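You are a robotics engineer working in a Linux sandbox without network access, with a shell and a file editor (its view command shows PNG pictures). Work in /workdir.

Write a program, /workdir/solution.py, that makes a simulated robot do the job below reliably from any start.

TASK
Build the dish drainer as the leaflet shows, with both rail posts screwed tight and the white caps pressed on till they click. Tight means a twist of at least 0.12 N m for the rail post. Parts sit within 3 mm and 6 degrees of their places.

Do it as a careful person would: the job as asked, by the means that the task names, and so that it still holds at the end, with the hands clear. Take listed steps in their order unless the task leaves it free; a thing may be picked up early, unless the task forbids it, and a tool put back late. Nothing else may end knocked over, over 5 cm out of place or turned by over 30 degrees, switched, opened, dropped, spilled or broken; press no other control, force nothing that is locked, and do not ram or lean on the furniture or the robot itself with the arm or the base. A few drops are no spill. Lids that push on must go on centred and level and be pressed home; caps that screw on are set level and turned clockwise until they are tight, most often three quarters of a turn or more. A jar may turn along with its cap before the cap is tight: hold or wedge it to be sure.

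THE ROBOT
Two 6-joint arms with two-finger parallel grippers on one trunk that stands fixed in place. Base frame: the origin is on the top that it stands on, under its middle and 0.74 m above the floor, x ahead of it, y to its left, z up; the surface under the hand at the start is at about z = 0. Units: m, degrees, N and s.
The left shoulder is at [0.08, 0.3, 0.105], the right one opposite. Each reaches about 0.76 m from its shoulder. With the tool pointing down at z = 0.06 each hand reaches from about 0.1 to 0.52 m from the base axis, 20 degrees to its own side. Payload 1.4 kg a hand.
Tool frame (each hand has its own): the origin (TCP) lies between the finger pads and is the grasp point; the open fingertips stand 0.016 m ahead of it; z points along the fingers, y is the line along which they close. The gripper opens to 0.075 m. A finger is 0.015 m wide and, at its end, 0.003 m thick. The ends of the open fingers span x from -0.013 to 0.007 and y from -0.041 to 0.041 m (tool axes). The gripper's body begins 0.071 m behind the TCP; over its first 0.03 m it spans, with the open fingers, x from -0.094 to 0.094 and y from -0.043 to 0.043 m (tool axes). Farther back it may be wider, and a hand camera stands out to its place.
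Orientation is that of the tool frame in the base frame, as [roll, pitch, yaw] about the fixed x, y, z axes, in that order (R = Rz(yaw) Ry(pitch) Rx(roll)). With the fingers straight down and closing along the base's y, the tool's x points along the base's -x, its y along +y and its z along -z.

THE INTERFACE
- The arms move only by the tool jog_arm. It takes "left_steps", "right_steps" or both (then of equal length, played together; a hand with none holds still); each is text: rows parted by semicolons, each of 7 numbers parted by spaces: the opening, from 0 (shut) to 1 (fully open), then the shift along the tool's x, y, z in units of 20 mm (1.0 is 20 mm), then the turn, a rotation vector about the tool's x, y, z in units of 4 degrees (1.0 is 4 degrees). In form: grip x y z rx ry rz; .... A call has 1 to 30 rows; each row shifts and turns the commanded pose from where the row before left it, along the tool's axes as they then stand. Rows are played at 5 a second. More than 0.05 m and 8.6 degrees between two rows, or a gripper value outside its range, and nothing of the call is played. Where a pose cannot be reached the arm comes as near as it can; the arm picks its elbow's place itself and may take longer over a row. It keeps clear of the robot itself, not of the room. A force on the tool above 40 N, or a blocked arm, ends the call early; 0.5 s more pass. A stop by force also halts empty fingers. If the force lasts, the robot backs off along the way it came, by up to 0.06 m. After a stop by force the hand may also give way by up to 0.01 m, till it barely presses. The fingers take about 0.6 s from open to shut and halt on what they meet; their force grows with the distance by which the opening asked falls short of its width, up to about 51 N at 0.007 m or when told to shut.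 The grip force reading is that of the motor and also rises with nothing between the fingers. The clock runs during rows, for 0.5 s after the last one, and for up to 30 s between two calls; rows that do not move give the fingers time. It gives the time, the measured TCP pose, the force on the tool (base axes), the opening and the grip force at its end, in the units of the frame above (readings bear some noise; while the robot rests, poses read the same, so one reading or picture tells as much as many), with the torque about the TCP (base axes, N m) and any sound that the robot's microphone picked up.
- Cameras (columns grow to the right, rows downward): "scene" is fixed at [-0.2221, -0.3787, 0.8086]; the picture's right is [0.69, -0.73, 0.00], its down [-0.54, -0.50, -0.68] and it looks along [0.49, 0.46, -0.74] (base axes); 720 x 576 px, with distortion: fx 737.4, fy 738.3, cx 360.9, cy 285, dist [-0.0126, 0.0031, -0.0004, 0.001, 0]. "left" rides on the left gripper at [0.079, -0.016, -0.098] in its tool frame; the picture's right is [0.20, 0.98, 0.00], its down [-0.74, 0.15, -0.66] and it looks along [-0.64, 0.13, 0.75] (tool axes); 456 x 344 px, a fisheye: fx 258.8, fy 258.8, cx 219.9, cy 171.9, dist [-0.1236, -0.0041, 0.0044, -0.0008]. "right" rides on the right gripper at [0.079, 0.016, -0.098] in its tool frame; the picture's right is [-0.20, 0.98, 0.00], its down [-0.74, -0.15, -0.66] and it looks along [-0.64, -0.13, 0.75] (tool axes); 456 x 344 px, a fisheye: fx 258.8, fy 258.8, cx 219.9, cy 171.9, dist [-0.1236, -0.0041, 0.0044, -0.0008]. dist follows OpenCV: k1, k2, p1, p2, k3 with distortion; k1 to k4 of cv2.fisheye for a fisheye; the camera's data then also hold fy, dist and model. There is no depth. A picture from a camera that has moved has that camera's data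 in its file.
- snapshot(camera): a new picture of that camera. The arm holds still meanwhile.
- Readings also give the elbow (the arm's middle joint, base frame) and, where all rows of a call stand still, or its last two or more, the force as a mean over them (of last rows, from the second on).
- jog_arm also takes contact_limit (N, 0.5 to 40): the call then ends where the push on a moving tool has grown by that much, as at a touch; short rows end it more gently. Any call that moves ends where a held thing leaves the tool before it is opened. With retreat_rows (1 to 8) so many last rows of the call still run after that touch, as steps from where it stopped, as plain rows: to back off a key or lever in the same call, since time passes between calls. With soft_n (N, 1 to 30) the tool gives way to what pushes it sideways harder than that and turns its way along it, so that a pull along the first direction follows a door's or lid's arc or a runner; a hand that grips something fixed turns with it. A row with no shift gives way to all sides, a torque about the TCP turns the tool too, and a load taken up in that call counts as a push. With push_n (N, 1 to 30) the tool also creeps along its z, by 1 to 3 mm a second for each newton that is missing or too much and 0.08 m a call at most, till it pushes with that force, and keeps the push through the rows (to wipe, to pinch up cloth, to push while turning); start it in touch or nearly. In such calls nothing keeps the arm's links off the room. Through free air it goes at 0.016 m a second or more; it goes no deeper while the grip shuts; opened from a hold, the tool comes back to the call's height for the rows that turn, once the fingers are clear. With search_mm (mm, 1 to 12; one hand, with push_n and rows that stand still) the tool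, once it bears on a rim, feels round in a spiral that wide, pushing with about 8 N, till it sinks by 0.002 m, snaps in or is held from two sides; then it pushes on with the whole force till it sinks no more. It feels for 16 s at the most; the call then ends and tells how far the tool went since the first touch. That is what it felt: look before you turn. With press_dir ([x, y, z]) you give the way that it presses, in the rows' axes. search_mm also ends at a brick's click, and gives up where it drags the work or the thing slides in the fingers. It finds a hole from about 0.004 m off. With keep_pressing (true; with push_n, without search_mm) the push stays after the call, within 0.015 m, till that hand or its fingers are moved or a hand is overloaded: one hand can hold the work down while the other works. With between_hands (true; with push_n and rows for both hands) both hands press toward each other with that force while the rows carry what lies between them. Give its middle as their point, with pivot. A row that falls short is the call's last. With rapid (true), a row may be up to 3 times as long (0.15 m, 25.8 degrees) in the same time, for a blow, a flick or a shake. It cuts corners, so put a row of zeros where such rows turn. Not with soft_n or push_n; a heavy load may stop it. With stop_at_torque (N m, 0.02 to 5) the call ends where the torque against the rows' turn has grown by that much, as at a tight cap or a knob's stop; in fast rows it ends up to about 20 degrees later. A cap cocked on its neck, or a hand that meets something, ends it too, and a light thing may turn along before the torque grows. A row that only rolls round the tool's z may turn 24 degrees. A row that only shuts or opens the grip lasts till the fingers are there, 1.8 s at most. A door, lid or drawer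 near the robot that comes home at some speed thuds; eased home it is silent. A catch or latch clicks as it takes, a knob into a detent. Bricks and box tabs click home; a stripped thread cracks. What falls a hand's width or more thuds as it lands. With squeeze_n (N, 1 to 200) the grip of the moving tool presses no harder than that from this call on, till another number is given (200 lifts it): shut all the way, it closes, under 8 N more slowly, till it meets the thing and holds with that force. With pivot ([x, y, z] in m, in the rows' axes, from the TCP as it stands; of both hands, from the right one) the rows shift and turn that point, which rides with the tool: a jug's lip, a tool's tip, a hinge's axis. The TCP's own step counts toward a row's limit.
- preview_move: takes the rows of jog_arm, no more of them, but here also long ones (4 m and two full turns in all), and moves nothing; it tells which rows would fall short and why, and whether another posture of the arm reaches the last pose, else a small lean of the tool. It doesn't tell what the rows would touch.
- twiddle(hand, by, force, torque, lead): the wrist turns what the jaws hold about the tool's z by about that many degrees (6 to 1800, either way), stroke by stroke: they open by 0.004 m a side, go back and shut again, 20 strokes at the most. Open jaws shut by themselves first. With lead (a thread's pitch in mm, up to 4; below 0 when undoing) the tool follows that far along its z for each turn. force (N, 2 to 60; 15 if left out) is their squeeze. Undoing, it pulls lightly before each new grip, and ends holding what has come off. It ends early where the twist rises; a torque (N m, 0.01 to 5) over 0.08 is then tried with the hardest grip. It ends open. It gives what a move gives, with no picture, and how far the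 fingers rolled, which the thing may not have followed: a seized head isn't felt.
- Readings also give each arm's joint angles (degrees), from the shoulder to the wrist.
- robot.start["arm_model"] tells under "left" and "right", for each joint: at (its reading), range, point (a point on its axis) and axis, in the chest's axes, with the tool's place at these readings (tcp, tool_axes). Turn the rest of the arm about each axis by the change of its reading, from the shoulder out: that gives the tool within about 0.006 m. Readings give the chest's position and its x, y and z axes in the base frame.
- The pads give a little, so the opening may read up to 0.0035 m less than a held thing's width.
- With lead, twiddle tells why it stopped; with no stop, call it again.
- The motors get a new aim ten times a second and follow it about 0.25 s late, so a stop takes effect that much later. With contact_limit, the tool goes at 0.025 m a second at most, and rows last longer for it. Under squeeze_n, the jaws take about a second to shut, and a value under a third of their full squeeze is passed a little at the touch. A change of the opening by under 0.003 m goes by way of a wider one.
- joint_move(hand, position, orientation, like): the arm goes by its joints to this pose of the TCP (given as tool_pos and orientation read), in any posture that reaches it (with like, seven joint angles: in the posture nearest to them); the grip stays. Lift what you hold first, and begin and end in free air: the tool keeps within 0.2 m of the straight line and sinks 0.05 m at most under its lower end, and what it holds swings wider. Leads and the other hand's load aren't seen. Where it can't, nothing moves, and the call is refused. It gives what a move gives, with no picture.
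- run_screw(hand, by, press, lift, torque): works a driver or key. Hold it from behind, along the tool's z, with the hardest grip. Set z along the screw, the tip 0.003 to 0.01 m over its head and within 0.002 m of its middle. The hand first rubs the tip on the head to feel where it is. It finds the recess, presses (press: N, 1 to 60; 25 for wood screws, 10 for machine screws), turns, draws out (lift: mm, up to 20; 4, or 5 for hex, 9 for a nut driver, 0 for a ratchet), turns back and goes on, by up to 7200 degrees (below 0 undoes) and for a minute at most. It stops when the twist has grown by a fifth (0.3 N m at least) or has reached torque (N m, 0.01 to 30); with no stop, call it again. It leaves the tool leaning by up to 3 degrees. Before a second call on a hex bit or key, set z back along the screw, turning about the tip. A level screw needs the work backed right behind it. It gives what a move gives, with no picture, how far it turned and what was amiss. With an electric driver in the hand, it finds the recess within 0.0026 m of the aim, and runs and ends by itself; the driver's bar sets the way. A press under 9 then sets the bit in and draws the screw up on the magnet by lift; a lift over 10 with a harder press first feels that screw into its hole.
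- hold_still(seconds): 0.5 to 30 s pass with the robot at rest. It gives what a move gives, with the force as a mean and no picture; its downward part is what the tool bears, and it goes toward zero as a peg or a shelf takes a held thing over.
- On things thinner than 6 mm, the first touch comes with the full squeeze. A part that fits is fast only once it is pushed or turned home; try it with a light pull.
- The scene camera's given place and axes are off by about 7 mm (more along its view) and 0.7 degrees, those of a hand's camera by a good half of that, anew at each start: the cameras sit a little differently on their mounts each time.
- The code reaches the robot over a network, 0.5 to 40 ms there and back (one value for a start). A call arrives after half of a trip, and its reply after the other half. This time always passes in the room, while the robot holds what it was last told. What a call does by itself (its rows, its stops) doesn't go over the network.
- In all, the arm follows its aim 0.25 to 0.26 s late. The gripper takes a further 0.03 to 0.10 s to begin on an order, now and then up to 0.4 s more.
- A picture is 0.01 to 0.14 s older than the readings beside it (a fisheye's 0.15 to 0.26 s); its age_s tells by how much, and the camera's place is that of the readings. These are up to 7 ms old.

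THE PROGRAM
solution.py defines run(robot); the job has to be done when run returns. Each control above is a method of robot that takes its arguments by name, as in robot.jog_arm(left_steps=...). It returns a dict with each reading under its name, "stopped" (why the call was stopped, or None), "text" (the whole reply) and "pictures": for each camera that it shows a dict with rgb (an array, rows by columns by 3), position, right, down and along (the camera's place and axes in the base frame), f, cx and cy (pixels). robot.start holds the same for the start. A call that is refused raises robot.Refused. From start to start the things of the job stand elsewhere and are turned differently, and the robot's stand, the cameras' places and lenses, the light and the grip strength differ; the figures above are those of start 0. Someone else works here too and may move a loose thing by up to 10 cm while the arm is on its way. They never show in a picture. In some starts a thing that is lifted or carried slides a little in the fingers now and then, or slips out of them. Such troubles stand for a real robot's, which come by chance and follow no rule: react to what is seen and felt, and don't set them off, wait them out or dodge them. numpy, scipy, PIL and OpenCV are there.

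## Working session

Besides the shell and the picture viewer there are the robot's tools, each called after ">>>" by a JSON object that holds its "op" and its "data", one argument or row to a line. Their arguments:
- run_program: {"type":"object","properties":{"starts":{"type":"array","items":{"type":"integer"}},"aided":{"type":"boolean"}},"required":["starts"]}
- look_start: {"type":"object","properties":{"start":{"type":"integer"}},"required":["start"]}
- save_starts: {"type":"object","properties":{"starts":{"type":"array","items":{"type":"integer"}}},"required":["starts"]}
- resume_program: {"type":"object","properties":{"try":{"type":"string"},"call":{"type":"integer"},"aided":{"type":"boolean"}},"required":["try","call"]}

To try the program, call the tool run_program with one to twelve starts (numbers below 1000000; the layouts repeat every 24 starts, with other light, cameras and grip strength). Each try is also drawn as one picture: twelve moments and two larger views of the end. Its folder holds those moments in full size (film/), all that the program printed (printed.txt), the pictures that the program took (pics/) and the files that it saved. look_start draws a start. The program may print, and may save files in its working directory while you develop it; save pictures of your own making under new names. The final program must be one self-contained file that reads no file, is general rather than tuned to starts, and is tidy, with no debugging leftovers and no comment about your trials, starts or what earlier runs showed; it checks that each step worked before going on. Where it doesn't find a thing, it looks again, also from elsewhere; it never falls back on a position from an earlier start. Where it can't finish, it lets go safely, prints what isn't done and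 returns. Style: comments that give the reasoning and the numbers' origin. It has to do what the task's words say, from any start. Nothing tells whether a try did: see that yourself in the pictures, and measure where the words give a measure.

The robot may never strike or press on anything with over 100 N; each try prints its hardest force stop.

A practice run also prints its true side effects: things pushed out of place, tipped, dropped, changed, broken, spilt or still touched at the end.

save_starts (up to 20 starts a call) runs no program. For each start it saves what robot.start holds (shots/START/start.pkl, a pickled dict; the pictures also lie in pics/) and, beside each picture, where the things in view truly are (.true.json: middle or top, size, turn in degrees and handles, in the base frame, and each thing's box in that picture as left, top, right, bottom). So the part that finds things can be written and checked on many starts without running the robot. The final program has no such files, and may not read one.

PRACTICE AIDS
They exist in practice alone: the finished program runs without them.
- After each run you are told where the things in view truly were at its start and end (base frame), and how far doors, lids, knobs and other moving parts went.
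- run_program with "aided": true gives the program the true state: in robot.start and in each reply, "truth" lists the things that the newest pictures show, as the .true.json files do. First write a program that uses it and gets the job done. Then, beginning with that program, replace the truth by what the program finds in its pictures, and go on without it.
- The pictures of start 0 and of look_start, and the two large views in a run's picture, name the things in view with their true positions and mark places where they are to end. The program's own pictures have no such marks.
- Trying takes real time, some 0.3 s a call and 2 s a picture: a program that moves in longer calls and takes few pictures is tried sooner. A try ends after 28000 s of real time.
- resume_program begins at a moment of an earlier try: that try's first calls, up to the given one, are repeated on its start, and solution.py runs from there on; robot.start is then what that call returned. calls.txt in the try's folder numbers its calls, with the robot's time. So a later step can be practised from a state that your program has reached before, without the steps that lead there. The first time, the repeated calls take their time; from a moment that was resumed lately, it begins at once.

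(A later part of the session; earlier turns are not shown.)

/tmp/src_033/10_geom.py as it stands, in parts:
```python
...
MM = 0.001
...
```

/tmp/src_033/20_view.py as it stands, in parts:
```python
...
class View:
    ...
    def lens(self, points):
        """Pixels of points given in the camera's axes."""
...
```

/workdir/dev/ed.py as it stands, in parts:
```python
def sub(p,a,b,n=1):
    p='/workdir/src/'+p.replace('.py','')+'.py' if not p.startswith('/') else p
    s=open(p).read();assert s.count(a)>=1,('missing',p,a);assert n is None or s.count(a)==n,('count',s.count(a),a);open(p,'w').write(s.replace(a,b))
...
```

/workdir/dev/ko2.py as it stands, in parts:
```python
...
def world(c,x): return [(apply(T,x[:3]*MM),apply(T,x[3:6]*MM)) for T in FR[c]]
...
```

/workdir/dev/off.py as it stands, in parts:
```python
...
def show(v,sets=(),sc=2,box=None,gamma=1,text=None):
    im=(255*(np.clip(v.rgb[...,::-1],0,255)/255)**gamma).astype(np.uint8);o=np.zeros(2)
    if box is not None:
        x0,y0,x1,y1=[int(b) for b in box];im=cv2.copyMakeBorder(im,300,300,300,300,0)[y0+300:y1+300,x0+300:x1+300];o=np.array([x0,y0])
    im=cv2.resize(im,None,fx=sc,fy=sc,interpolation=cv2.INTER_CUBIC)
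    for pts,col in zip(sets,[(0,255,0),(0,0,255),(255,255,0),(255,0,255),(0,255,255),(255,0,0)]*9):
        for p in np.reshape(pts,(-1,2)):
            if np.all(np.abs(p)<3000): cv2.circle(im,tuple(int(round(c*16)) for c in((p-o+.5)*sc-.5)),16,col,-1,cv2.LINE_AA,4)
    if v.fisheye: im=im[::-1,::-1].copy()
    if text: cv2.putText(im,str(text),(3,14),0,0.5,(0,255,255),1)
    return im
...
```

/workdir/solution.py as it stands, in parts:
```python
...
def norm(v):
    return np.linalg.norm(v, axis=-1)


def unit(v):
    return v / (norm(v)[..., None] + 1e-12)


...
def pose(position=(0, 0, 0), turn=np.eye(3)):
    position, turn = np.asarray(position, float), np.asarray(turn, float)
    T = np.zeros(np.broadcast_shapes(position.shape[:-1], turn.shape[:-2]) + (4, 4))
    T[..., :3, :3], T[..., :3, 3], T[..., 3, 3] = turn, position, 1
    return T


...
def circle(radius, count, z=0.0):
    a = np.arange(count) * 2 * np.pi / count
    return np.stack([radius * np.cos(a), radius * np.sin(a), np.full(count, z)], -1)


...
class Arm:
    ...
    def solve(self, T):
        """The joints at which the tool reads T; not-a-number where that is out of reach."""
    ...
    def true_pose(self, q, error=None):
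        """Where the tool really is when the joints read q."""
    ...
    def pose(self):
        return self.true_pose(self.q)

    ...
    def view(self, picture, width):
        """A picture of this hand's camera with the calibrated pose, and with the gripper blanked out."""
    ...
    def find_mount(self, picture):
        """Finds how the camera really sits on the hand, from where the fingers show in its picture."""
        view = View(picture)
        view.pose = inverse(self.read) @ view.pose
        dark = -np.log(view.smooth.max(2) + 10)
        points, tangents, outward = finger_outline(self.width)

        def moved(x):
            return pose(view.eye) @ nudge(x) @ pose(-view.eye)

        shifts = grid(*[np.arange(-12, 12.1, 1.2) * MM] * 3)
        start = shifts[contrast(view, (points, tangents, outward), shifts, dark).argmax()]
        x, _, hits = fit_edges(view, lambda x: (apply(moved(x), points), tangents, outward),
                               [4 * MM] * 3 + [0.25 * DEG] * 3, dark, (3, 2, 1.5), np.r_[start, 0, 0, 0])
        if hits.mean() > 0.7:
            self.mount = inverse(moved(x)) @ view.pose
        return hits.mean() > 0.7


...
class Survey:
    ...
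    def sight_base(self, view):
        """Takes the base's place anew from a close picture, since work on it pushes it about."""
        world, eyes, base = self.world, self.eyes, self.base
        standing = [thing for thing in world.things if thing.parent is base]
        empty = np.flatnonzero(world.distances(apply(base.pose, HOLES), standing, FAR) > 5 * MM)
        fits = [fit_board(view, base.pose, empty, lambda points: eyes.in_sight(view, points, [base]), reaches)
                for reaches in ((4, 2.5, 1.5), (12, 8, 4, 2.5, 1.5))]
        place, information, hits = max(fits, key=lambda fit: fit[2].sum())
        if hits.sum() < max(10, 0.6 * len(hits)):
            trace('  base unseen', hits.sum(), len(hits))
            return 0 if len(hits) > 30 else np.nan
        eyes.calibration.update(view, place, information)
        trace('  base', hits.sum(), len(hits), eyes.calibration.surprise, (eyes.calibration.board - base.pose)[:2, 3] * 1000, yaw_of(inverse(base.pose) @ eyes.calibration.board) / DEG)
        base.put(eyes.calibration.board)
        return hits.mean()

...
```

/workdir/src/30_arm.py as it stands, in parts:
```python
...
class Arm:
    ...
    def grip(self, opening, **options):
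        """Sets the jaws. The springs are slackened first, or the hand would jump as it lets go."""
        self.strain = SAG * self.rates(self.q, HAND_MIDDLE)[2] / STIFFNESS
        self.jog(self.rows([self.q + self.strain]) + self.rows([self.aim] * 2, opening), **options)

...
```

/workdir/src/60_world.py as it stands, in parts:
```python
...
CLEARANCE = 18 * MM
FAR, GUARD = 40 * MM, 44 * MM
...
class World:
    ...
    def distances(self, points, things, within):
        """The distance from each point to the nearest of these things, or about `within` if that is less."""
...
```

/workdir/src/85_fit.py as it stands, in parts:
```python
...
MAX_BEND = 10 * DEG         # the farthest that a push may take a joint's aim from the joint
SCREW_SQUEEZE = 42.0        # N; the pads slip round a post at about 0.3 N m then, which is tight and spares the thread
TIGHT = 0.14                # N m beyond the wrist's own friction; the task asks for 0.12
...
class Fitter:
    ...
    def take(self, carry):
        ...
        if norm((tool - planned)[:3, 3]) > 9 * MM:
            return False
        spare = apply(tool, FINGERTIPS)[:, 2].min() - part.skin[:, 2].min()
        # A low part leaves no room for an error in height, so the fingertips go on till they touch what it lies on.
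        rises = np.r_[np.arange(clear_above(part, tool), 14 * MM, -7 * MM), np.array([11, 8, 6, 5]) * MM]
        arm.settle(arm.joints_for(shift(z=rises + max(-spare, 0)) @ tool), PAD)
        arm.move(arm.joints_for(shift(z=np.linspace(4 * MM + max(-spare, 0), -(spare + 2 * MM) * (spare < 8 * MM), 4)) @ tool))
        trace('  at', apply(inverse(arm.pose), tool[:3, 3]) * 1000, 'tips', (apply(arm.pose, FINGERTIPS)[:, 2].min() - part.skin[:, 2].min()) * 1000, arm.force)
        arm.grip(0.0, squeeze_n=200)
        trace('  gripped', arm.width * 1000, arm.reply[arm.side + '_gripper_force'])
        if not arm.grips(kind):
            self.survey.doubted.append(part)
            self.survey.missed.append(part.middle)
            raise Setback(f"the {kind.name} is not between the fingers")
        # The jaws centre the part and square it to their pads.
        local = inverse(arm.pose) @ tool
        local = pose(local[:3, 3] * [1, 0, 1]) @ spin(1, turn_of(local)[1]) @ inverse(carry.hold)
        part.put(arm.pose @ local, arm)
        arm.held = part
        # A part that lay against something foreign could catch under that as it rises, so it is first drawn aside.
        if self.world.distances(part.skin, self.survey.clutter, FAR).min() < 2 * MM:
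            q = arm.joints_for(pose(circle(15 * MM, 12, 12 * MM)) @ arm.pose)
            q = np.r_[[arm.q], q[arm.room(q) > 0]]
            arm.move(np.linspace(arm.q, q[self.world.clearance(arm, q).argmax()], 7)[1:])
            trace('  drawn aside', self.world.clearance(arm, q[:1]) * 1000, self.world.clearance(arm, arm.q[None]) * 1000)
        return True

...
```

View /workdir/v/m.png

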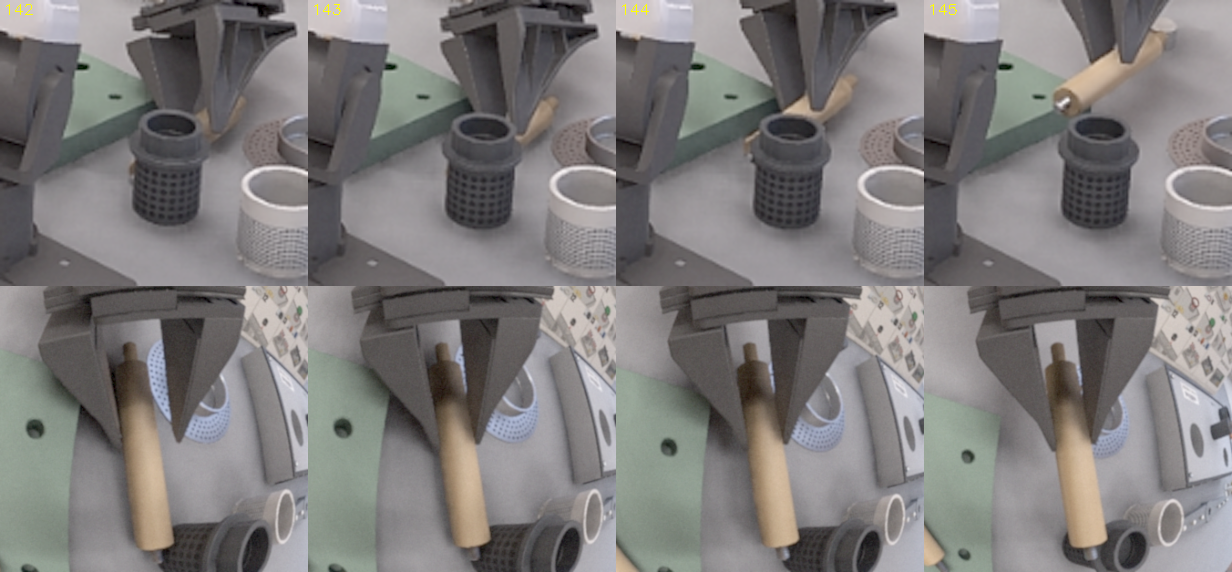

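```bash
cd /workdir; cat > /tmp/e.py <<'E'
exec(open('/workdir/dev/ed.py').read())
sub('85_fit','''        arm.grip(0.0, squeeze_n=200)
''','''        # Jaws that snap shut would kick the part into a foreign thing beside it.
        room = self.world.distances(part.skin, self.survey.clutter, FAR).min()
        if room < CLEARANCE:
            arm.grip(0.0, squeeze_n=GENTLE_SQUEEZE)
        arm.grip(0.0, squeeze_n=FULL_SQUEEZE)
''')
sub('85_fit','''        # A part that lay against something foreign could catch under that as it rises, so it is first drawn aside.
        if self.world.distances(part.skin, self.survey.clutter, FAR).min() < 2 * MM:
''','''        # A part that touches such a thing could catch under it as it rises, so it is first drawn aside.
        if room < 2 * MM:
''')
sub('85_fit','''SCREW_SQUEEZE = 42.0 ''','''GENTLE_SQUEEZE = 6.0        # N; under 8 N the jaws shut slowly
FULL_SQUEEZE = 200.0        # the number that lifts the limit, which leaves about 51 N
SCREW_SQUEEZE = 42.0 ''')
E
python3 /tmp/e.py; cat src/20_view.py src/40_base.py src/50_parts.py
```

```text
# ---------------------------------------------------------------- pictures

EDGE_NOISE = 0.5    # px; edges scatter by 0.1 to 0.2 px, but neighbouring ones err together


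class View:
    """A picture with its lens and the camera's pose (x right, y down, z along the view)."""

    def __init__(self, picture):
        self.rgb = np.asarray(picture["rgb"], np.float32)
        self.focal = np.array([picture["f"], picture.get("fy", picture["f"])])
        self.centre = np.array([picture["cx"], picture["cy"]])
        self.fisheye = picture.get("model") == "fisheye"
        self.dist = np.asarray(picture.get("dist", np.zeros(5)), float)
        axes = np.array([picture["right"], picture["down"], picture["along"]], float).T
        self.pose = pose(picture["position"], Rotation.from_matrix(axes).as_matrix())
        self.size = np.array(self.rgb.shape[1::-1])
        self.smooth = cv2.GaussianBlur(self.rgb, (0, 0), 0.7)
        self.arm = None
        # Where the room shows: off the border and, for a fisheye, inside its image circle.
        self.open = np.zeros(self.rgb.shape[:2], np.uint8)
        self.open[3:-3, 3:-3] = 1
        if self.fisheye:
            rows, columns = np.indices(self.open.shape)
            self.open[np.hypot(columns - self.centre[0], rows - self.centre[1]) > 0.89 * self.focal[0]] = 0

    @property
    def eye(self):
        return self.pose[:3, 3]

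    def lens(self, points):
        """Pixels of points given in the camera's axes."""
        k = self.dist
        if self.fisheye:
            r = np.hypot(points[..., 0], points[..., 1]) + 1e-12
            t = np.minimum(np.arctan2(r, points[..., 2]), 1.5)
            s = t * t
            scale = t * (1 + s * (k[0] + s * (k[1] + s * (k[2] + s * k[3])))) / r
            return self.centre + self.focal * points[..., :2] * scale[..., None]
        depth = np.maximum(points[..., 2], 0.05)
        x, y = points[..., 0] / depth, points[..., 1] / depth
        s = np.minimum(x * x + y * y, 1.5)
        g = 1 + s * (k[0] + s * (k[1] + s * k[4]))
        return self.centre + self.focal * np.stack([x * g + 2 * k[2] * x * y + k[3] * (s + 2 * x * x),
                                                    y * g + 2 * k[3] * x * y + k[2] * (s + 2 * y * y)], -1)

    def project(self, points):
        return self.lens((np.asarray(points) - self.eye) @ self.pose[:3, :3])

    def shows(self, pixels):
        at = np.clip(np.round(pixels), 0, self.size - 1).astype(int)
        return self.open[at[..., 1], at[..., 0]] > 0

    def rays(self, pixels):
        """Unit directions, in base axes, of pixels."""
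        m = (np.asarray(pixels, float) - self.centre) / self.focal
        if self.fisheye:
            angles = np.linspace(0, 1.5, 1500)
            radii = (self.lens(np.stack([np.sin(angles), 0 * angles, np.cos(angles)], -1)) - self.centre) / self.focal
            t = np.interp(norm(m), radii[:, 0], angles)[..., None]
            d = np.concatenate([unit(m) * np.sin(t), np.cos(t)], -1)
        else:
            d = np.concatenate([m, np.ones_like(m[..., :1])], -1)
            for _ in range(6):
                d[..., :2] += m - (self.lens(d) - self.centre) / self.focal
        return unit(d) @ self.pose[:3, :3].T

    def on_level(self, pixels, z):
        """Where the rays of these pixels come down to the height z."""
        d = self.rays(pixels)
        return self.eye + d * ((z - self.eye[2]) / np.minimum(d[..., 2], -1e-3))[..., None]


def sample(image, pixels):
    """Bilinear values of an image at pixels; a last axis of channels is kept."""
    at = [pixels[..., 1], pixels[..., 0]]
    if image.ndim == 2:
        return map_coordinates(image, at, order=1, mode="nearest")
    return np.stack([map_coordinates(image[..., c], at, order=1, mode="nearest") for c in range(image.shape[2])], -1)


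def edge_normals(view, points, tangents, outward):
    """Pixels of outline points, and the picture's unit normals that point off the thing."""
    pixels = view.project(points)
    along = unit(view.project(points + 1e-4 * tangents) - pixels)
    normals = np.stack([along[..., 1], -along[..., 0]], -1)
    side = ((view.project(points + 1e-4 * outward) - pixels) * normals).sum(-1)
    return pixels, normals * np.where(side < 0, -1, 1)[..., None]


def find_edges(view, pixels, normals, reach, likeness):
    """The offset along each normal of the best colour edge near by, and a weight from 0 to 1 for it.

    likeness is an image that is high on the thing; only edges at which it falls outward count.
    """
    steps = np.arange(-reach - 1.5, reach + 1.51, 0.5)
    line = pixels[:, None] + steps[:, None] * normals[:, None]
    colour = sample(view.smooth, line)
    slope = norm(colour[:, 2:] - colour[:, :-2])
    before, peak, after = slope[:, :-2], slope[:, 1:-1], slope[:, 2:]
    steps, line = steps[2:-2], line[:, 2:-2]
    merit = np.where((peak >= before) & (peak > after) & (peak > 3), peak / (peak + 15), 0)
    if likeness is not None:
        fall = sample(likeness, line - 2 * normals[:, None]) - sample(likeness, line + 2 * normals[:, None])
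        merit = merit * np.clip(fall / 0.15, 0, 1)
    rows, best = np.arange(len(pixels)), (merit * np.exp(-(steps / reach) ** 2)).argmax(1)
    before, peak, after = before[rows, best], peak[rows, best], after[rows, best]
    offset = steps[best] + np.clip(0.25 * (after - before) / np.maximum(2 * peak - before - after, 1e-6), -0.5, 0.5)
    return offset, merit[rows, best]


def fit_edges(view, outline, spread, likeness, reaches=(5, 3, 2, 1.5), start=None, usable=None):
    """Fits the numbers x of outline(x) -> (points, tangents, outward) to the picture's edges.

    spread is how far each number may be from zero. Gives x, what the edges alone tell about x
    (an information matrix), and for each usable outline point whether an edge confirms it.
    """
    x = np.zeros(len(spread)) if start is None else np.array(start, float)
    prior = np.diag(np.asarray(spread, float) ** -2)
    for reach in reaches:
        points, tangents, outward = outline(x)
        pixels, normals = edge_normals(view, points, tangents, outward)
        seen = view.shows(pixels) if usable is None else view.shows(pixels) & usable(points)
        offset, merit = find_edges(view, pixels, normals, reach, likeness)
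        edges, merit = pixels + offset[:, None] * normals, merit * seen
        miss, J = jacobian(lambda y: ((view.project(outline(y)[0]) - edges) * normals).sum(1), x)
        step = np.zeros(len(x))
        for width in (reach, 0.5 * reach, 0.25 * reach, 0.25 * reach):
            weight = merit / (1 + ((miss + J @ step) / width) ** 2) ** 2 / EDGE_NOISE ** 2
            information = J.T @ (weight[:, None] * J)
            step = -np.linalg.solve(information + prior, J.T @ (weight * miss) + prior @ x)
        x = x + step
    return x, information, ((np.abs(miss + J @ step) < 1.0) & (merit > 0.15))[seen]


def contrast(view, outline, shifts, likeness):
    """For each shift of an outline, how clearly the thing is inside it and something else outside."""
    points, tangents, outward = outline
    normals = edge_normals(view, points, tangents, outward)[1]
    pixels = view.project(points + shifts[:, None])
    if likeness is None:
        # Any edge that runs the outline's way counts.
        inside, outside, ahead, behind = [sample(view.smooth, pixels + 1.2 * way * step)
                                          for step in (normals, normals[:, ::-1] * [1, -1]) for way in (-1, 1)]
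        edge = np.maximum(norm(inside - outside) - norm(ahead - behind), 0)
        fall = edge / (edge + 15) - 0.3
    else:
        fall = sample(likeness, pixels - 2 * normals) - sample(likeness, pixels + 2 * normals)
    return np.where(view.shows(pixels), np.clip(fall, -0.3, 0.6), -0.1 * (likeness is None)).sum(1)


# ---------------------------------------------------------------- the base board
# Its frame: origin under its middle, x along it toward the cup's end, y toward the posts' side.

BOARD = np.array([320, 170, 28]) * MM
BACK_ROW, FRONT_ROW, GLASS_HOLES, POST_HOLES = range(0, 5), range(5, 10), range(10, 13), range(13, 15)
HOLES = np.array([(-135 + 40 * i, 15, 28) for i in range(5)] + [(-135 + 40 * i, -55, 28) for i in range(5)]
                 + [(65, 15, 28), (65, -60, 28), (130, -60, 28), (-135, 69, 28), (65, 69, 28)]) * MM
HOLE_RADIUS, INSERT_RADIUS = 6.2 * MM, 4.2 * MM
RECESS, RECESS_RADIUS = np.array([122, 30, 28]) * MM, 29 * MM


def join(*outlines):
    return tuple(np.concatenate(parts) for parts in zip(*outlines))


def placed(T, outline):
    return apply(T, outline[0]), outline[1] @ T[:3, :3].T, outline[2] @ T[:3, :3].T


def hole_outline(centre, radius, count=10):
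    spokes = circle(1, count)
    return centre + radius * spokes, np.cross(EZ, spokes), -spokes


def line_outline(a, b, outward, spacing):
    count = max(int(norm(b - a) / spacing), 4)
    return np.linspace(a, b, count + 2)[1:-1], np.tile(unit(b - a), (count, 1)), np.tile(outward, (count, 1))


def top_outline(size, spacing):
    corners = np.array([(1, 1, 2), (-1, 1, 2), (-1, -1, 2), (1, -1, 2), (1, 1, 2)]) * size / 2
    return join(*[line_outline(a, b, np.cross(unit(b - a), EZ), spacing) for a, b in zip(corners, corners[1:])])


def dark_spots(view):
    """Middles of the small dark blobs that have plain light wood all round them."""
    red = view.smooth[..., 0]
    around = cv2.morphologyEx(red, cv2.MORPH_CLOSE, cv2.getStructuringElement(cv2.MORPH_ELLIPSE, (27, 27)))
    count, labels, stats, _ = cv2.connectedComponentsWithStats((red < 0.65 * around).astype(np.uint8))
    spots = []
    for label in range(1, count):
        x, y, w, h, area = stats[label]
        if not 5 <= area <= 500 or area < 0.5 * w * h or min(x, y) < 4:
            continue
        window = np.s_[y - 4:y + h + 4, x - 4:x + w + 4]
        distance = cv2.distanceTransform((labels[window] != label).astype(np.uint8), cv2.DIST_L2, 3)
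        ring = view.smooth[window][(distance > 2) & (distance <= 4)]
        colour = np.median(ring, 0)
        weight = np.clip((0.85 - red[window] / colour[0]) / 0.4, 0, 1) * (distance <= 2)
        if colour[0] > 1.4 * colour[2] and ring[:, 0].std() < 0.14 * colour[0] and weight.sum() > 2:
            rows, columns = np.indices(weight.shape)
            spots.append(np.array([(weight * columns).sum(), (weight * rows).sum()]) / weight.sum() + [x - 4, y - 4])
    return np.reshape(spots, (-1, 2))


def match_holes(view):
    """The board's pose from its pattern of holes alone, wherever it lies, with the number of holes that agree."""
    spots = dark_spots(view)
    if len(spots) < 6:
        return None, 0
    seen, model = view.on_level(spots, BOARD[2]) @ [1, 1j, 0], HOLES @ [1, 1j, 0]
    # Every pair of spots laid on every pair of holes of about that distance gives a guess.
    (i, j), (a, b) = np.triu_indices(len(seen), 1), np.nonzero(1 - np.eye(len(model)))
    span = (seen[j] - seen[i])[:, None]
    turn = span / (model[b] - model[a])
    k, m = np.nonzero((np.abs(np.abs(turn) - 1) < 0.15) & (np.abs(span) > 0.06) & (np.abs(span) < 0.15))
    turn, origin = turn[k, m], seen[i[k]] - turn[k, m] * model[a[m]]
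    gaps = np.abs((turn[:, None] * model + origin[:, None])[..., None] - seen)
    wood = view.smooth[..., 0] > 1.45 * view.smooth[..., 2]
    inner = top_outline(BOARD - [0.02, 0.02, 0], 0.02)[0]
    prior = np.diag(np.array([0.1, 0.1, 0.012, 3 * DEG, 3 * DEG, 1]) ** -2.0)
    best, tried = (0, None, 0), set()
    for guess in np.argsort(-np.exp(-(gaps.min(2) / 0.008) ** 2).sum(1))[:300]:
        nearest, close = gaps[guess].argmin(1), gaps[guess].min(1) < 0.008
        key = tuple(np.where(close, nearest, -1))
        if key in tried or len(tried) >= 12:
            continue
        tried.add(key)
        T, x = flat_pose(origin[guess].real, origin[guess].imag, np.angle(turn[guess])), np.zeros(6)
        for gate in (6, 4, 2, 1.2, 1.2):
            miss, J = jacobian(lambda y: (view.project(apply(T @ nudge(y), HOLES)) - spots[nearest])[close].ravel(), x)
            x = x - np.linalg.solve(J.T @ J / EDGE_NOISE ** 2 + prior, J.T @ miss / EDGE_NOISE ** 2 + prior @ x)
            off = norm(view.project(apply(T @ nudge(x), HOLES))[:, None] - spots)
            nearest, close = off.argmin(1), off.min(1) < gate
        # The rows repeat every 40 mm; a guess that is one hole off has its margin off the wood.
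        margin = view.project(apply(T @ nudge(x), inner))
        bare = (view.shows(margin) & (sample(wood.astype(float), margin) < 0.5)).sum()
        score = np.exp(-off.min(1) ** 2).sum() - 0.1 * x @ prior @ x - 0.1 * bare
        if score > best[0]:
            best = (score, T @ nudge(x), close.sum())
    return best[1:]


class Calibration:
    """A Kalman filter for both arms' errors and the board's place, fed with the board's pose in hand pictures."""

    def __init__(self, arms, board):
        self.arms = arms
        self.state = np.r_[np.zeros(2 * len(ERROR_SPREAD)), board[:2, 3], yaw_of(board)]
        self.doubt = np.diag(np.r_[ERROR_SPREAD, ERROR_SPREAD, 0.1, 0.1, 0.5] ** 2)

    @property
    def board(self):
        return flat_pose(*self.state[-3:])

    def loosen(self, by):
        """Allows for the board having been pushed about this far since it was last seen."""
        self.doubt[-3:, -3:] += np.diag([by, by, by / 0.15]) ** 2

    def replace(self, board):
        self.state[-3:] = np.r_[board[:2, 3], yaw_of(board)]
        self.loosen(0.02)

    def update(self, view, board, information):
        """Takes in one sighting; gives the board's pose in that view under the new calibration."""
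        arm, n = view.arm, len(ERROR_SPREAD)
        index = np.r_[np.arange(n) + n * self.arms.index(arm), 2 * n + np.arange(3)]
        in_tool = arm.mount @ inverse(view.pose) @ board

        def miss(x):
            gap = inverse(arm.true_pose(view.q, x[:n]) @ nudge(x[-6:]) @ in_tool) @ flat_pose(*x[n:n + 3])
            return np.r_[gap[:3, 3], turn_of(gap)]

        # What the error model cannot explain is about half a millimetre and a tenth of a degree at the tool.
        unexplained = np.diag([0.5 * MM] * 3 + [0.12 * DEG] * 3) ** 2
        sighting = np.linalg.inv(information + np.diag(np.array([0.03] * 3 + [0.2] * 3) ** -2.0))
        state = self.state
        for attempt in range(3):
            value, J = jacobian(miss, np.r_[state[index], np.zeros(6)])
            H = np.zeros((6, len(state)))
            H[:, index] = J[:, :-6]
            value = value + H @ (self.state - state)
            noise = sighting + J[:, -6:] @ unexplained @ J[:, -6:].T
            self.surprise = value @ np.linalg.solve(H @ self.doubt @ H.T + noise, value)
            if attempt == 1 and self.surprise > 30:
                self.loosen(0.05)
            gain = self.doubt @ H.T @ np.linalg.inv(H @ self.doubt @ H.T + noise)
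            state = self.state - gain @ value
        self.state, self.doubt = state, self.doubt - gain @ H @ self.doubt
        for k, each in enumerate(self.arms):
            each.error = state[k * n:(k + 1) * n]
        view.pose = arm.true_pose(view.q) @ arm.mount
        return arm.true_pose(view.q) @ in_tool


def fit_board(view, guess, empty=range(13), usable=None, reaches=(4, 2.5, 1.5)):
    holes = [hole_outline(HOLES[k], INSERT_RADIUS if k in POST_HOLES else HOLE_RADIUS) for k in empty]
    shape = join(top_outline(BOARD, 0.01), *holes)
    likeness = np.log(np.maximum(view.smooth[..., 0] - view.smooth[..., 2], 0) + 15)
    x, information, hits = fit_edges(view, lambda x: placed(guess @ nudge(x), shape),
                                     [0.01, 0.01, 0.005, 1.5 * DEG, 1.5 * DEG, 3 * DEG], likeness, reaches, usable=usable)
    return guess @ nudge(x), information, hits


# ---------------------------------------------------------------- things

class Solid:
    """A box, or with no width a cylinder, round a thing's z axis; sizes in mm."""

    def __init__(self, low, high, length, width=None):
        self.round = width is None
        self.half = np.array([length, width or length, high - low]) * MM / 2
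        self.middle = (low + high) * MM / 2 * EZ

    def distance(self, points):
        p = points - self.middle
        d = np.stack([norm(p[..., :2]), np.abs(p[..., 2])], -1) - self.half[1:] if self.round else np.abs(p) - self.half
        return norm(np.maximum(d, 0)) + np.minimum(d.max(-1), 0)

    def entry(self, eye, rays, swell):
        """How far each ray runs till it meets the solid, made larger all round by swell."""
        eye, half, rays = eye - self.middle, self.half + swell, rays + 1e-9
        a, b = (-half - eye) / rays, (half - eye) / rays
        near, far = np.minimum(a, b).max(-1), np.maximum(a, b).min(-1)
        if self.round:
            square, mixed = (rays[..., :2] ** 2).sum(-1), rays[..., :2] @ eye[:2]
            root = np.sqrt(np.maximum(mixed ** 2 - square * (eye[:2] @ eye[:2] - half[0] ** 2), 0))
            near, far = np.maximum(near, (-mixed - root) / square), np.minimum(far, (root - mixed) / square)
        return np.where((near < far) & (near > 0), near, np.inf)

    def rim(self, spacing):
        if self.round:
            return circle(self.half[0], max(int(2 * np.pi * self.half[0] / spacing), 5))
        corners = np.array([(1, 1, 0), (-1, 1, 0), (-1, -1, 0), (1, -1, 0), (1, 1, 0)]) * self.half
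        return np.concatenate([np.linspace(a, b, int(norm(b - a) / spacing) + 1, endpoint=False)
                               for a, b in zip(corners, corners[1:])])

    def skin(self, spacing):
        levels = np.linspace(-1, 1, int(2 * self.half[2] / spacing) + 2) * self.half[2]
        return np.concatenate([self.rim(spacing) + self.middle + z * EZ for z in levels])

    def outline(self, eye):
        """The silhouette as the eye sees it: points, tangents, and directions that lead off the solid."""
        eye, parts = eye - self.middle, []
        spacing = np.clip(self.half.max() / 8, 4 * MM, 12 * MM)
        if self.round:
            radius, tall = self.half[1], self.half[2] * EZ
            toward, half = np.arctan2(eye[1], eye[0]), np.arccos(min(radius / norm(eye[:2]), 1))
            for spoke in spin(2, toward + np.array([half, -half]))[:, :3, 0]:
                parts.append(line_outline(radius * spoke - tall, radius * spoke + tall, spoke, spacing))
            for way in (-1, 1):
                face_shows = way * eye[2] > tall[2]
                arc = np.linspace(half, 2 * np.pi - half, 11) if face_shows else np.linspace(-half, half, 11)
                spokes = spin(2, toward + arc[1:-1])[:, :3, 0]
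                parts.append((radius * spokes + way * tall, np.cross(EZ, spokes), spokes + way * EZ))
        else:
            faces = np.r_[np.eye(3), -np.eye(3)]
            beyond = faces @ eye - np.abs(faces) @ self.half
            facing = beyond >= min(beyond.max(), 0)
            for a in faces[facing]:
                for b in faces[~facing & (faces @ a == 0)]:
                    along = np.cross(a, b)
                    parts.append(line_outline((a + b - along) * self.half, (a + b + along) * self.half, a + b, spacing))
        return placed(pose(self.middle), join(*parts))


class Kind:
    """A shape, with its origin in the middle of the face that it rests on, and its colour.

    Things whose sides look as grey as the table have a ring (height, radius) on top that stands out.
    """

    def __init__(self, name, colour, *solids, ring=None, weight=0.0):
        self.name, self.colour, self.solids, self.ring, self.weight = name, colour, solids, ring, weight
        self.round, self.half, self.middle = solids[0].round, solids[0].half, solids[0].middle
        self.width = 2 * self.half[1]
        self.low = min(s.middle[2] - s.half[2] for s in solids)
        self.high = max(s.middle[2] + s.half[2] for s in solids)
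        self.end_over_end = pose(2 * self.middle) @ spin(1, np.pi)

    def skin(self, spacing=13 * MM):
        return np.concatenate([s.skin(spacing) for s in self.solids])

    def rests(self):
        """The ways it can come to rest on something level, the steadiest first."""
        side = shift(z=self.half[1]) @ spin(0, np.pi / 2) @ pose(-self.middle)
        if self in RODS:
            return [side]
        return [pose(), side] + [shift(z=self.high) @ spin(0, np.pi)] * (self is CAP)

    def outline(self, T, eye, whole=True):
        eye = apply(inverse(T), eye)
        points, tangents, outward = join(*[s.outline(eye) for s in self.solids])
        # An edge counts only where the thing's other solids are neither in front of it nor behind it.
        bare = np.all([np.isinf(s.entry(eye, unit(points - eye), -0.5 * MM)) for s in self.solids], 0)
        bare &= whole | (points[:, 2] > -MM)        # the post's stud does not have its colour
        outline = points[bare], tangents[bare], outward[bare]
        if self in (CAP, PLATE_PEG, GLASS_PEG) and whole and eye[2] > self.high:
            # The near rim of the top shows as clearly as the far one, and would be taken for it.
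            crease = hole_outline(2 * self.middle, self.half[0], 20 if self is CAP else 16)
            outline = join(outline, [part[crease[2] @ eye < 0] for part in crease])
        if self is CAP and whole:
            # Between the fingers, only its near and far edges tell anything.
            outline = [part[np.abs(outline[0] @ unit(np.cross(eye, EZ))) < 7.5 * MM] for part in outline]
        elif self.ring and unit(eye - self.high * EZ)[2] > 0.15:
            z, radius = np.array(self.ring) * MM
            points, tangents, inward = hole_outline(z * EZ, radius, 32)
            sides = (outline[0][:, 2] < z - MM) & whole
            outline = join([part[sides] for part in outline], (points, tangents, inward if self is CUP else -inward))
        if self is RAIL and whole and eye[2] > self.high:
            outline = join(outline, *[hole_outline(np.array([x, 0, self.high]), 5.75 * MM, 12) for x in (-0.1, 0.1)])
        return placed(T, outline)


# Sizes measured in calibrated close-up pictures. A post is a body, a spigot on top and a stud below.
BASE = Kind("base", "wood", Solid(0, 28, 320, 170))
POST = Kind("rail post", "wood", Solid(0, 115, 22), Solid(115, 135, 10), Solid(-13, 0, 8), weight=0.35)
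RAIL = Kind("cloth rail", "dark wood", Solid(0, 16, 236, 24), weight=0.55)
CUP = Kind("cutlery cup", "steel", Solid(0, 100, 56), ring=(100, 25.5), weight=0.9)
PLATE_PEG = Kind("plate peg", "wood", Solid(0, 95, 12))
GLASS_PEG = Kind("glass peg", "dark wood", Solid(0, 135, 12))
CAP = Kind("cap", "white", Solid(0, 18, 21), Solid(21.5, 22, 12.5), ring=(17, 10.5))
RODS = POST, PLATE_PEG, GLASS_PEG
LONG_HOLDER = Kind("holder of the plate pegs", "green", Solid(0, 22, 220, 89))
SHORT_HOLDER = Kind("holder of the posts", "green", Solid(0, 22, 140, 89))
LEAFLET = Kind("leaflet", "white", Solid(0, 297, 2, 420))
LEAFLET_LEAN = 28 * DEG
PEG_DEPTH, CUP_DEPTH, CAP_DEPTH = 18 * MM, 18 * MM, 12 * MM
THREAD, FIRST_TURN = 5 * MM, 45 * DEG       # a post's stud drops in freely up to its last 5 mm
# What comes in each holder, and where its origin is.
SLOTS = {LONG_HOLDER: [(PLATE_PEG, (x, y, 6)) for x in (-90, -45, 0, 45, 90) for y in (-27, 27)],
         SHORT_HOLDER: [(GLASS_PEG, (x, 25, 6)) for x in (-50, 0, 50)] + [(POST, (x, -25, 22)) for x in (-35, 35)]}


class Thing:
    """A thing in the room; it rides with its parent, which may be another thing or an arm.

    A peg's ends look alike. Its sense is 1 if its top is where its pose says, -1 if it is not, and 0 if that is unknown.
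    """

    def __init__(self, kind, place, parent=None, sense=1):
        self.kind, self.sense, self.fitted = kind, sense, False
        self.put(place, parent)

    def put(self, place, parent=None):
        self.parent, self.local = parent, place if parent is None else inverse(parent.pose) @ place

    @property
    def pose(self):
        return self.local if self.parent is None else self.parent.pose @ self.local

    @property
    def middle(self):
        return apply(self.pose, self.kind.middle)

    @property
    def skin(self):
        return apply(self.pose, self.kind.skin())


class Site(Thing):
    """A place for a part; depth is how far it goes into, or over, what it stands on."""

    def __init__(self, kind, place, parent=None, depth=0.0, final=False):
        super().__init__(kind, place, parent)
        self.depth, self.final = depth, final

    def has(self, part):
        """Whether the part's lower end is in this place, if not yet all the way."""
        gap = (part.pose - self.pose)[:3, 3]
        return norm(gap[:2]) < (18 if self.kind is CAP else 8) * MM and abs(gap[2]) < self.depth - 5 * MM and part.pose[2, 2] > 0.9


def sites(stand):
    """The places in a holder, or those on the base in the leaflet's order.

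    Within a step of the leaflet, the order keeps what is already fitted out of the hand's way.
    """
    def ordered(holes, direction):
        return [HOLES[k] for k in sorted(holes, key=lambda k: apply(stand.pose, HOLES[k]) @ direction)]

    if stand.kind is not BASE:
        return [Site(kind, stand.pose @ pose(np.array(at) * MM), stand, stand.kind.high - at[2] * MM - kind.low)
                for kind, at in SLOTS[stand.kind]]
    steps = [(POST, ordered(POST_HOLES, -EY), 0, -POST.low),
             (RAIL, [HOLES[POST_HOLES].mean(0)], 2 * POST.half[2], POST.high - 2 * POST.half[2]),
             (CUP, [RECESS], -CUP_DEPTH, CUP_DEPTH),
             (PLATE_PEG, ordered(BACK_ROW, EY) + ordered(FRONT_ROW, EY), -PEG_DEPTH, PEG_DEPTH),
             (GLASS_PEG, ordered(GLASS_HOLES, -EX), -PEG_DEPTH, PEG_DEPTH),
             (CAP, ordered(GLASS_HOLES, -EX), GLASS_PEG.high - PEG_DEPTH - CAP_DEPTH, CAP_DEPTH)]
    return [Site(kind, stand.pose @ pose(hole + z * EZ), stand, depth, True)
            for kind, holes, z, depth in steps for hole in holes]


def obstacle(place, *sizes):
    return Thing(Kind("obstacle", None, Solid(*sizes)), place)


def limbs(arm, q=PARKED):
    """An arm as three plain obstacles: upper arm, forearm and hand."""
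    shoulder, elbow, _, _, tool = arm.frames(q)
    return [obstacle(shoulder, -45, 300, 95), obstacle(elbow @ shift(x=-0.02), -30, 290, 120),
            obstacle(tool, -215, 16, 220, 110)]
```

```bash
cd /workdir; sed -n '/^class View/,/^def sample/p' src/20_view.py | sed '$d' | sed 's/class View/class SceneView/' > dev/sceneview.py; cat > /tmp/e.py <<'E'
exec(open('/workdir/dev/ed.py').read())
sub('20_view','''"""A picture with its lens and the camera's pose (x right, y down, z along the view)."""''','''"""A hand camera's picture, with its fisheye lens and its pose (x right, y down, z along the view)."""''')
sub('20_view','''        self.focal = np.array([picture["f"], picture.get("fy", picture["f"])])
''','''        self.focal, self.dist = np.array([picture["f"], picture["fy"]]), picture["dist"]
''')
sub('20_view','''        self.fisheye = picture.get("model") == "fisheye"
        self.dist = np.asarray(picture.get("dist", np.zeros(5)), float)
''','')
s=open('/workdir/src/20_view.py').read()
a=s.index('        self.arm = None\n');b=s.index('    @property\n    def eye')
s=s[:a]+'''        self.arm, self.q, self.limbs = None, None, []
        # Where the room shows: off the border, and inside the lens's image circle.
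        self.open = np.zeros(self.rgb.shape[:2], np.uint8)
        self.open[3:-3, 3:-3] = 1
        rows, columns = np.indices(self.open.shape)
        self.open[np.hypot(columns - self.centre[0], rows - self.centre[1]) > 0.89 * self.focal[0]] = 0

'''+s[b:]
a=s.index('        k = self.dist\n');b=s.index('    def project')
s=s[:a]+'''        k, radius = self.dist, np.hypot(points[..., 0], points[..., 1]) + 1e-12
        angle = np.minimum(np.arctan2(radius, points[..., 2]), 1.5)
        s = angle * angle
        scale = angle * (1 + s * (k[0] + s * (k[1] + s * (k[2] + s * k[3])))) / radius
        return self.centre + self.focal * points[..., :2] * scale[..., None]

'''+s[b:]
a=s.index('        m = (np.asarray(pixels');b=s.index('    def on_level')
s=s[:a]+'''        offsets, angles = (np.asarray(pixels, float) - self.centre) / self.focal, np.linspace(0, 1.5, 1500)
        radii = (self.lens(np.stack([np.sin(angles), 0 * angles, np.cos(angles)], -1)) - self.centre) / self.focal
        angle = np.interp(norm(offsets), radii[:, 0], angles)[..., None]
        return np.concatenate([unit(offsets) * np.sin(angle), np.cos(angle)], -1) @ self.pose[:3, :3].T

'''+s[b:]
open('/workdir/src/20_view.py','w').write(s)
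sub('40_base','''"""Takes in one sighting; gives the board's pose in that view under the new calibration."""''','''"""Takes in one sighting."""''')
sub('40_base','''            self.surprise = value @ np.linalg.solve(H @ self.doubt @ H.T + noise, value)
            if attempt == 1 and self.surprise > 30:
''','''            # Chance hardly ever takes the chi-square of six numbers over 30, so the board has been moved then.
            if attempt == 1 and value @ np.linalg.solve(H @ self.doubt @ H.T + noise, value) > 30:
''')
sub('40_base','''        return arm.true_pose(view.q) @ in_tool
''','')
sub('40_base','''reaches=(4, 2.5, 1.5)):
''','''reaches=(4, 2.5, 1.5)):
    """The board's pose by its top edges and the rims of its empty holes, with the rest of what fit_edges gives."""
''')
sub('75_survey',' eyes.calibration.surprise,','')
sub('30_arm','''        return hits.mean() > 0.7
''','')
E
python3 /tmp/e.py; sed -i 's/    if v.fisheye: im=/    if getattr(v,"fisheye",True): im=/' dev/off.py; echo "exec(open('/workdir/dev/sceneview.py').read())" >> dev/off.py
cat > src/05_head.py <<'E'
"""Builds the dish drainer in the leaflet's order: posts, rail, cup, back row, front row, glass pegs, caps.

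The hand cameras first survey the table, and the base's pattern of holes calibrates both arms. A model of the room
holds all that was seen. For each part a planner picks an arm and a grasp that suit both where it lies and where it
goes, by way of a regrasp if need be. The part is measured in the hand, dragged into its hole at a lean, and pressed
or screwed home. Every step is checked by grip width, pictures, twist or click, and is taken up again from how
things are then if the check fails.

Lengths are in metres and angles in radians unless a comment says otherwise.
"""
E
cat > final.sh <<'E'
#!/bin/sh
# builds the tidy solution.py (no trace lines)
cd /workdir; cat src/*.py | grep -v -E '^\s*trace\(|# trace$' > solution.py; python3 -m py_compile solution.py; grep -n -E 'trace|checkpoint' solution.py; python3 dev/unused.py
E
cat > dev/unused.py <<'E'
import ast,collections,re
s=open('/workdir/solution.py').read();t=ast.parse(s)
loads=collections.Counter(n.id for n in ast.walk(t) if isinstance(n,ast.Name) and isinstance(n.ctx,ast.Load))
attrs=collections.Counter(n.attr for n in ast.walk(t) if isinstance(n,ast.Attribute) and isinstance(n.ctx,ast.Load))
for n in ast.walk(t):
    if isinstance(n,(ast.FunctionDef,ast.ClassDef)) and not loads[n.name] and not attrs[n.name] and n.name not in('__init__','run'): print('def',n.name)
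    if isinstance(n,ast.alias) and not loads[n.asname or n.name]: print('import',n.name)
    if isinstance(n,ast.Attribute) and isinstance(n.ctx,ast.Store) and not attrs[n.attr]: print('attr',n.attr,n.lineno)
    if isinstance(n,ast.Name) and isinstance(n.ctx,ast.Store) and not loads[n.id] and n.id!='_': print('name',n.id,n.lineno)
    if isinstance(n,ast.FunctionDef):
        l={m.id for m in ast.walk(n) if isinstance(m,ast.Name) and isinstance(m.ctx,ast.Load)}
        for m in ast.walk(n):
            k=m.id if isinstance(m,ast.Name) else m.arg if isinstance(m,ast.arg) else None
            if k and k not in l and k not in('_',): print('local',n.name,k)
print(len(s.split('\n')),'lines; longest',max(map(len,s.split('\n'))), sum(len(l)>130 for l in s.split('\n')))
E
chmod +x final.sh; ./final.sh; awk 'length>130 {print FNR": "$0}' solution.py
```

```text
local balls knuckle
local settle count
local distances self
local depths self
local find_leaflet support
local see_held self
local start_thread self
2379 lines; longest 139 5
466:         """Aims that run ahead of a path by the joints' friction and lag, and by the strain of their springs, which is also given."""
868:         return norm(gap[:2]) < (18 if self.kind is CAP else 8) * MM and abs(gap[2]) < self.depth - 5 * MM and part.pose[2, 2] > 0.9
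1289:                 total += scale * sample(cv2.erode(self.shades(view)[0], np.ones([int(size * scale) | 1] * 2)), view.project(points))
2031:             spread[[0, 1, 2, 5]] = MM, 2 * MM, 0.12 * MM, 0.3 * DEG    # it was gripped with the fingertips on the table, and has no lever
2314:                  or [part for part in parts if part.parent is goal.parent or world.distances(part.skin, [goal.parent], FAR).min() < 2 * MM]
```

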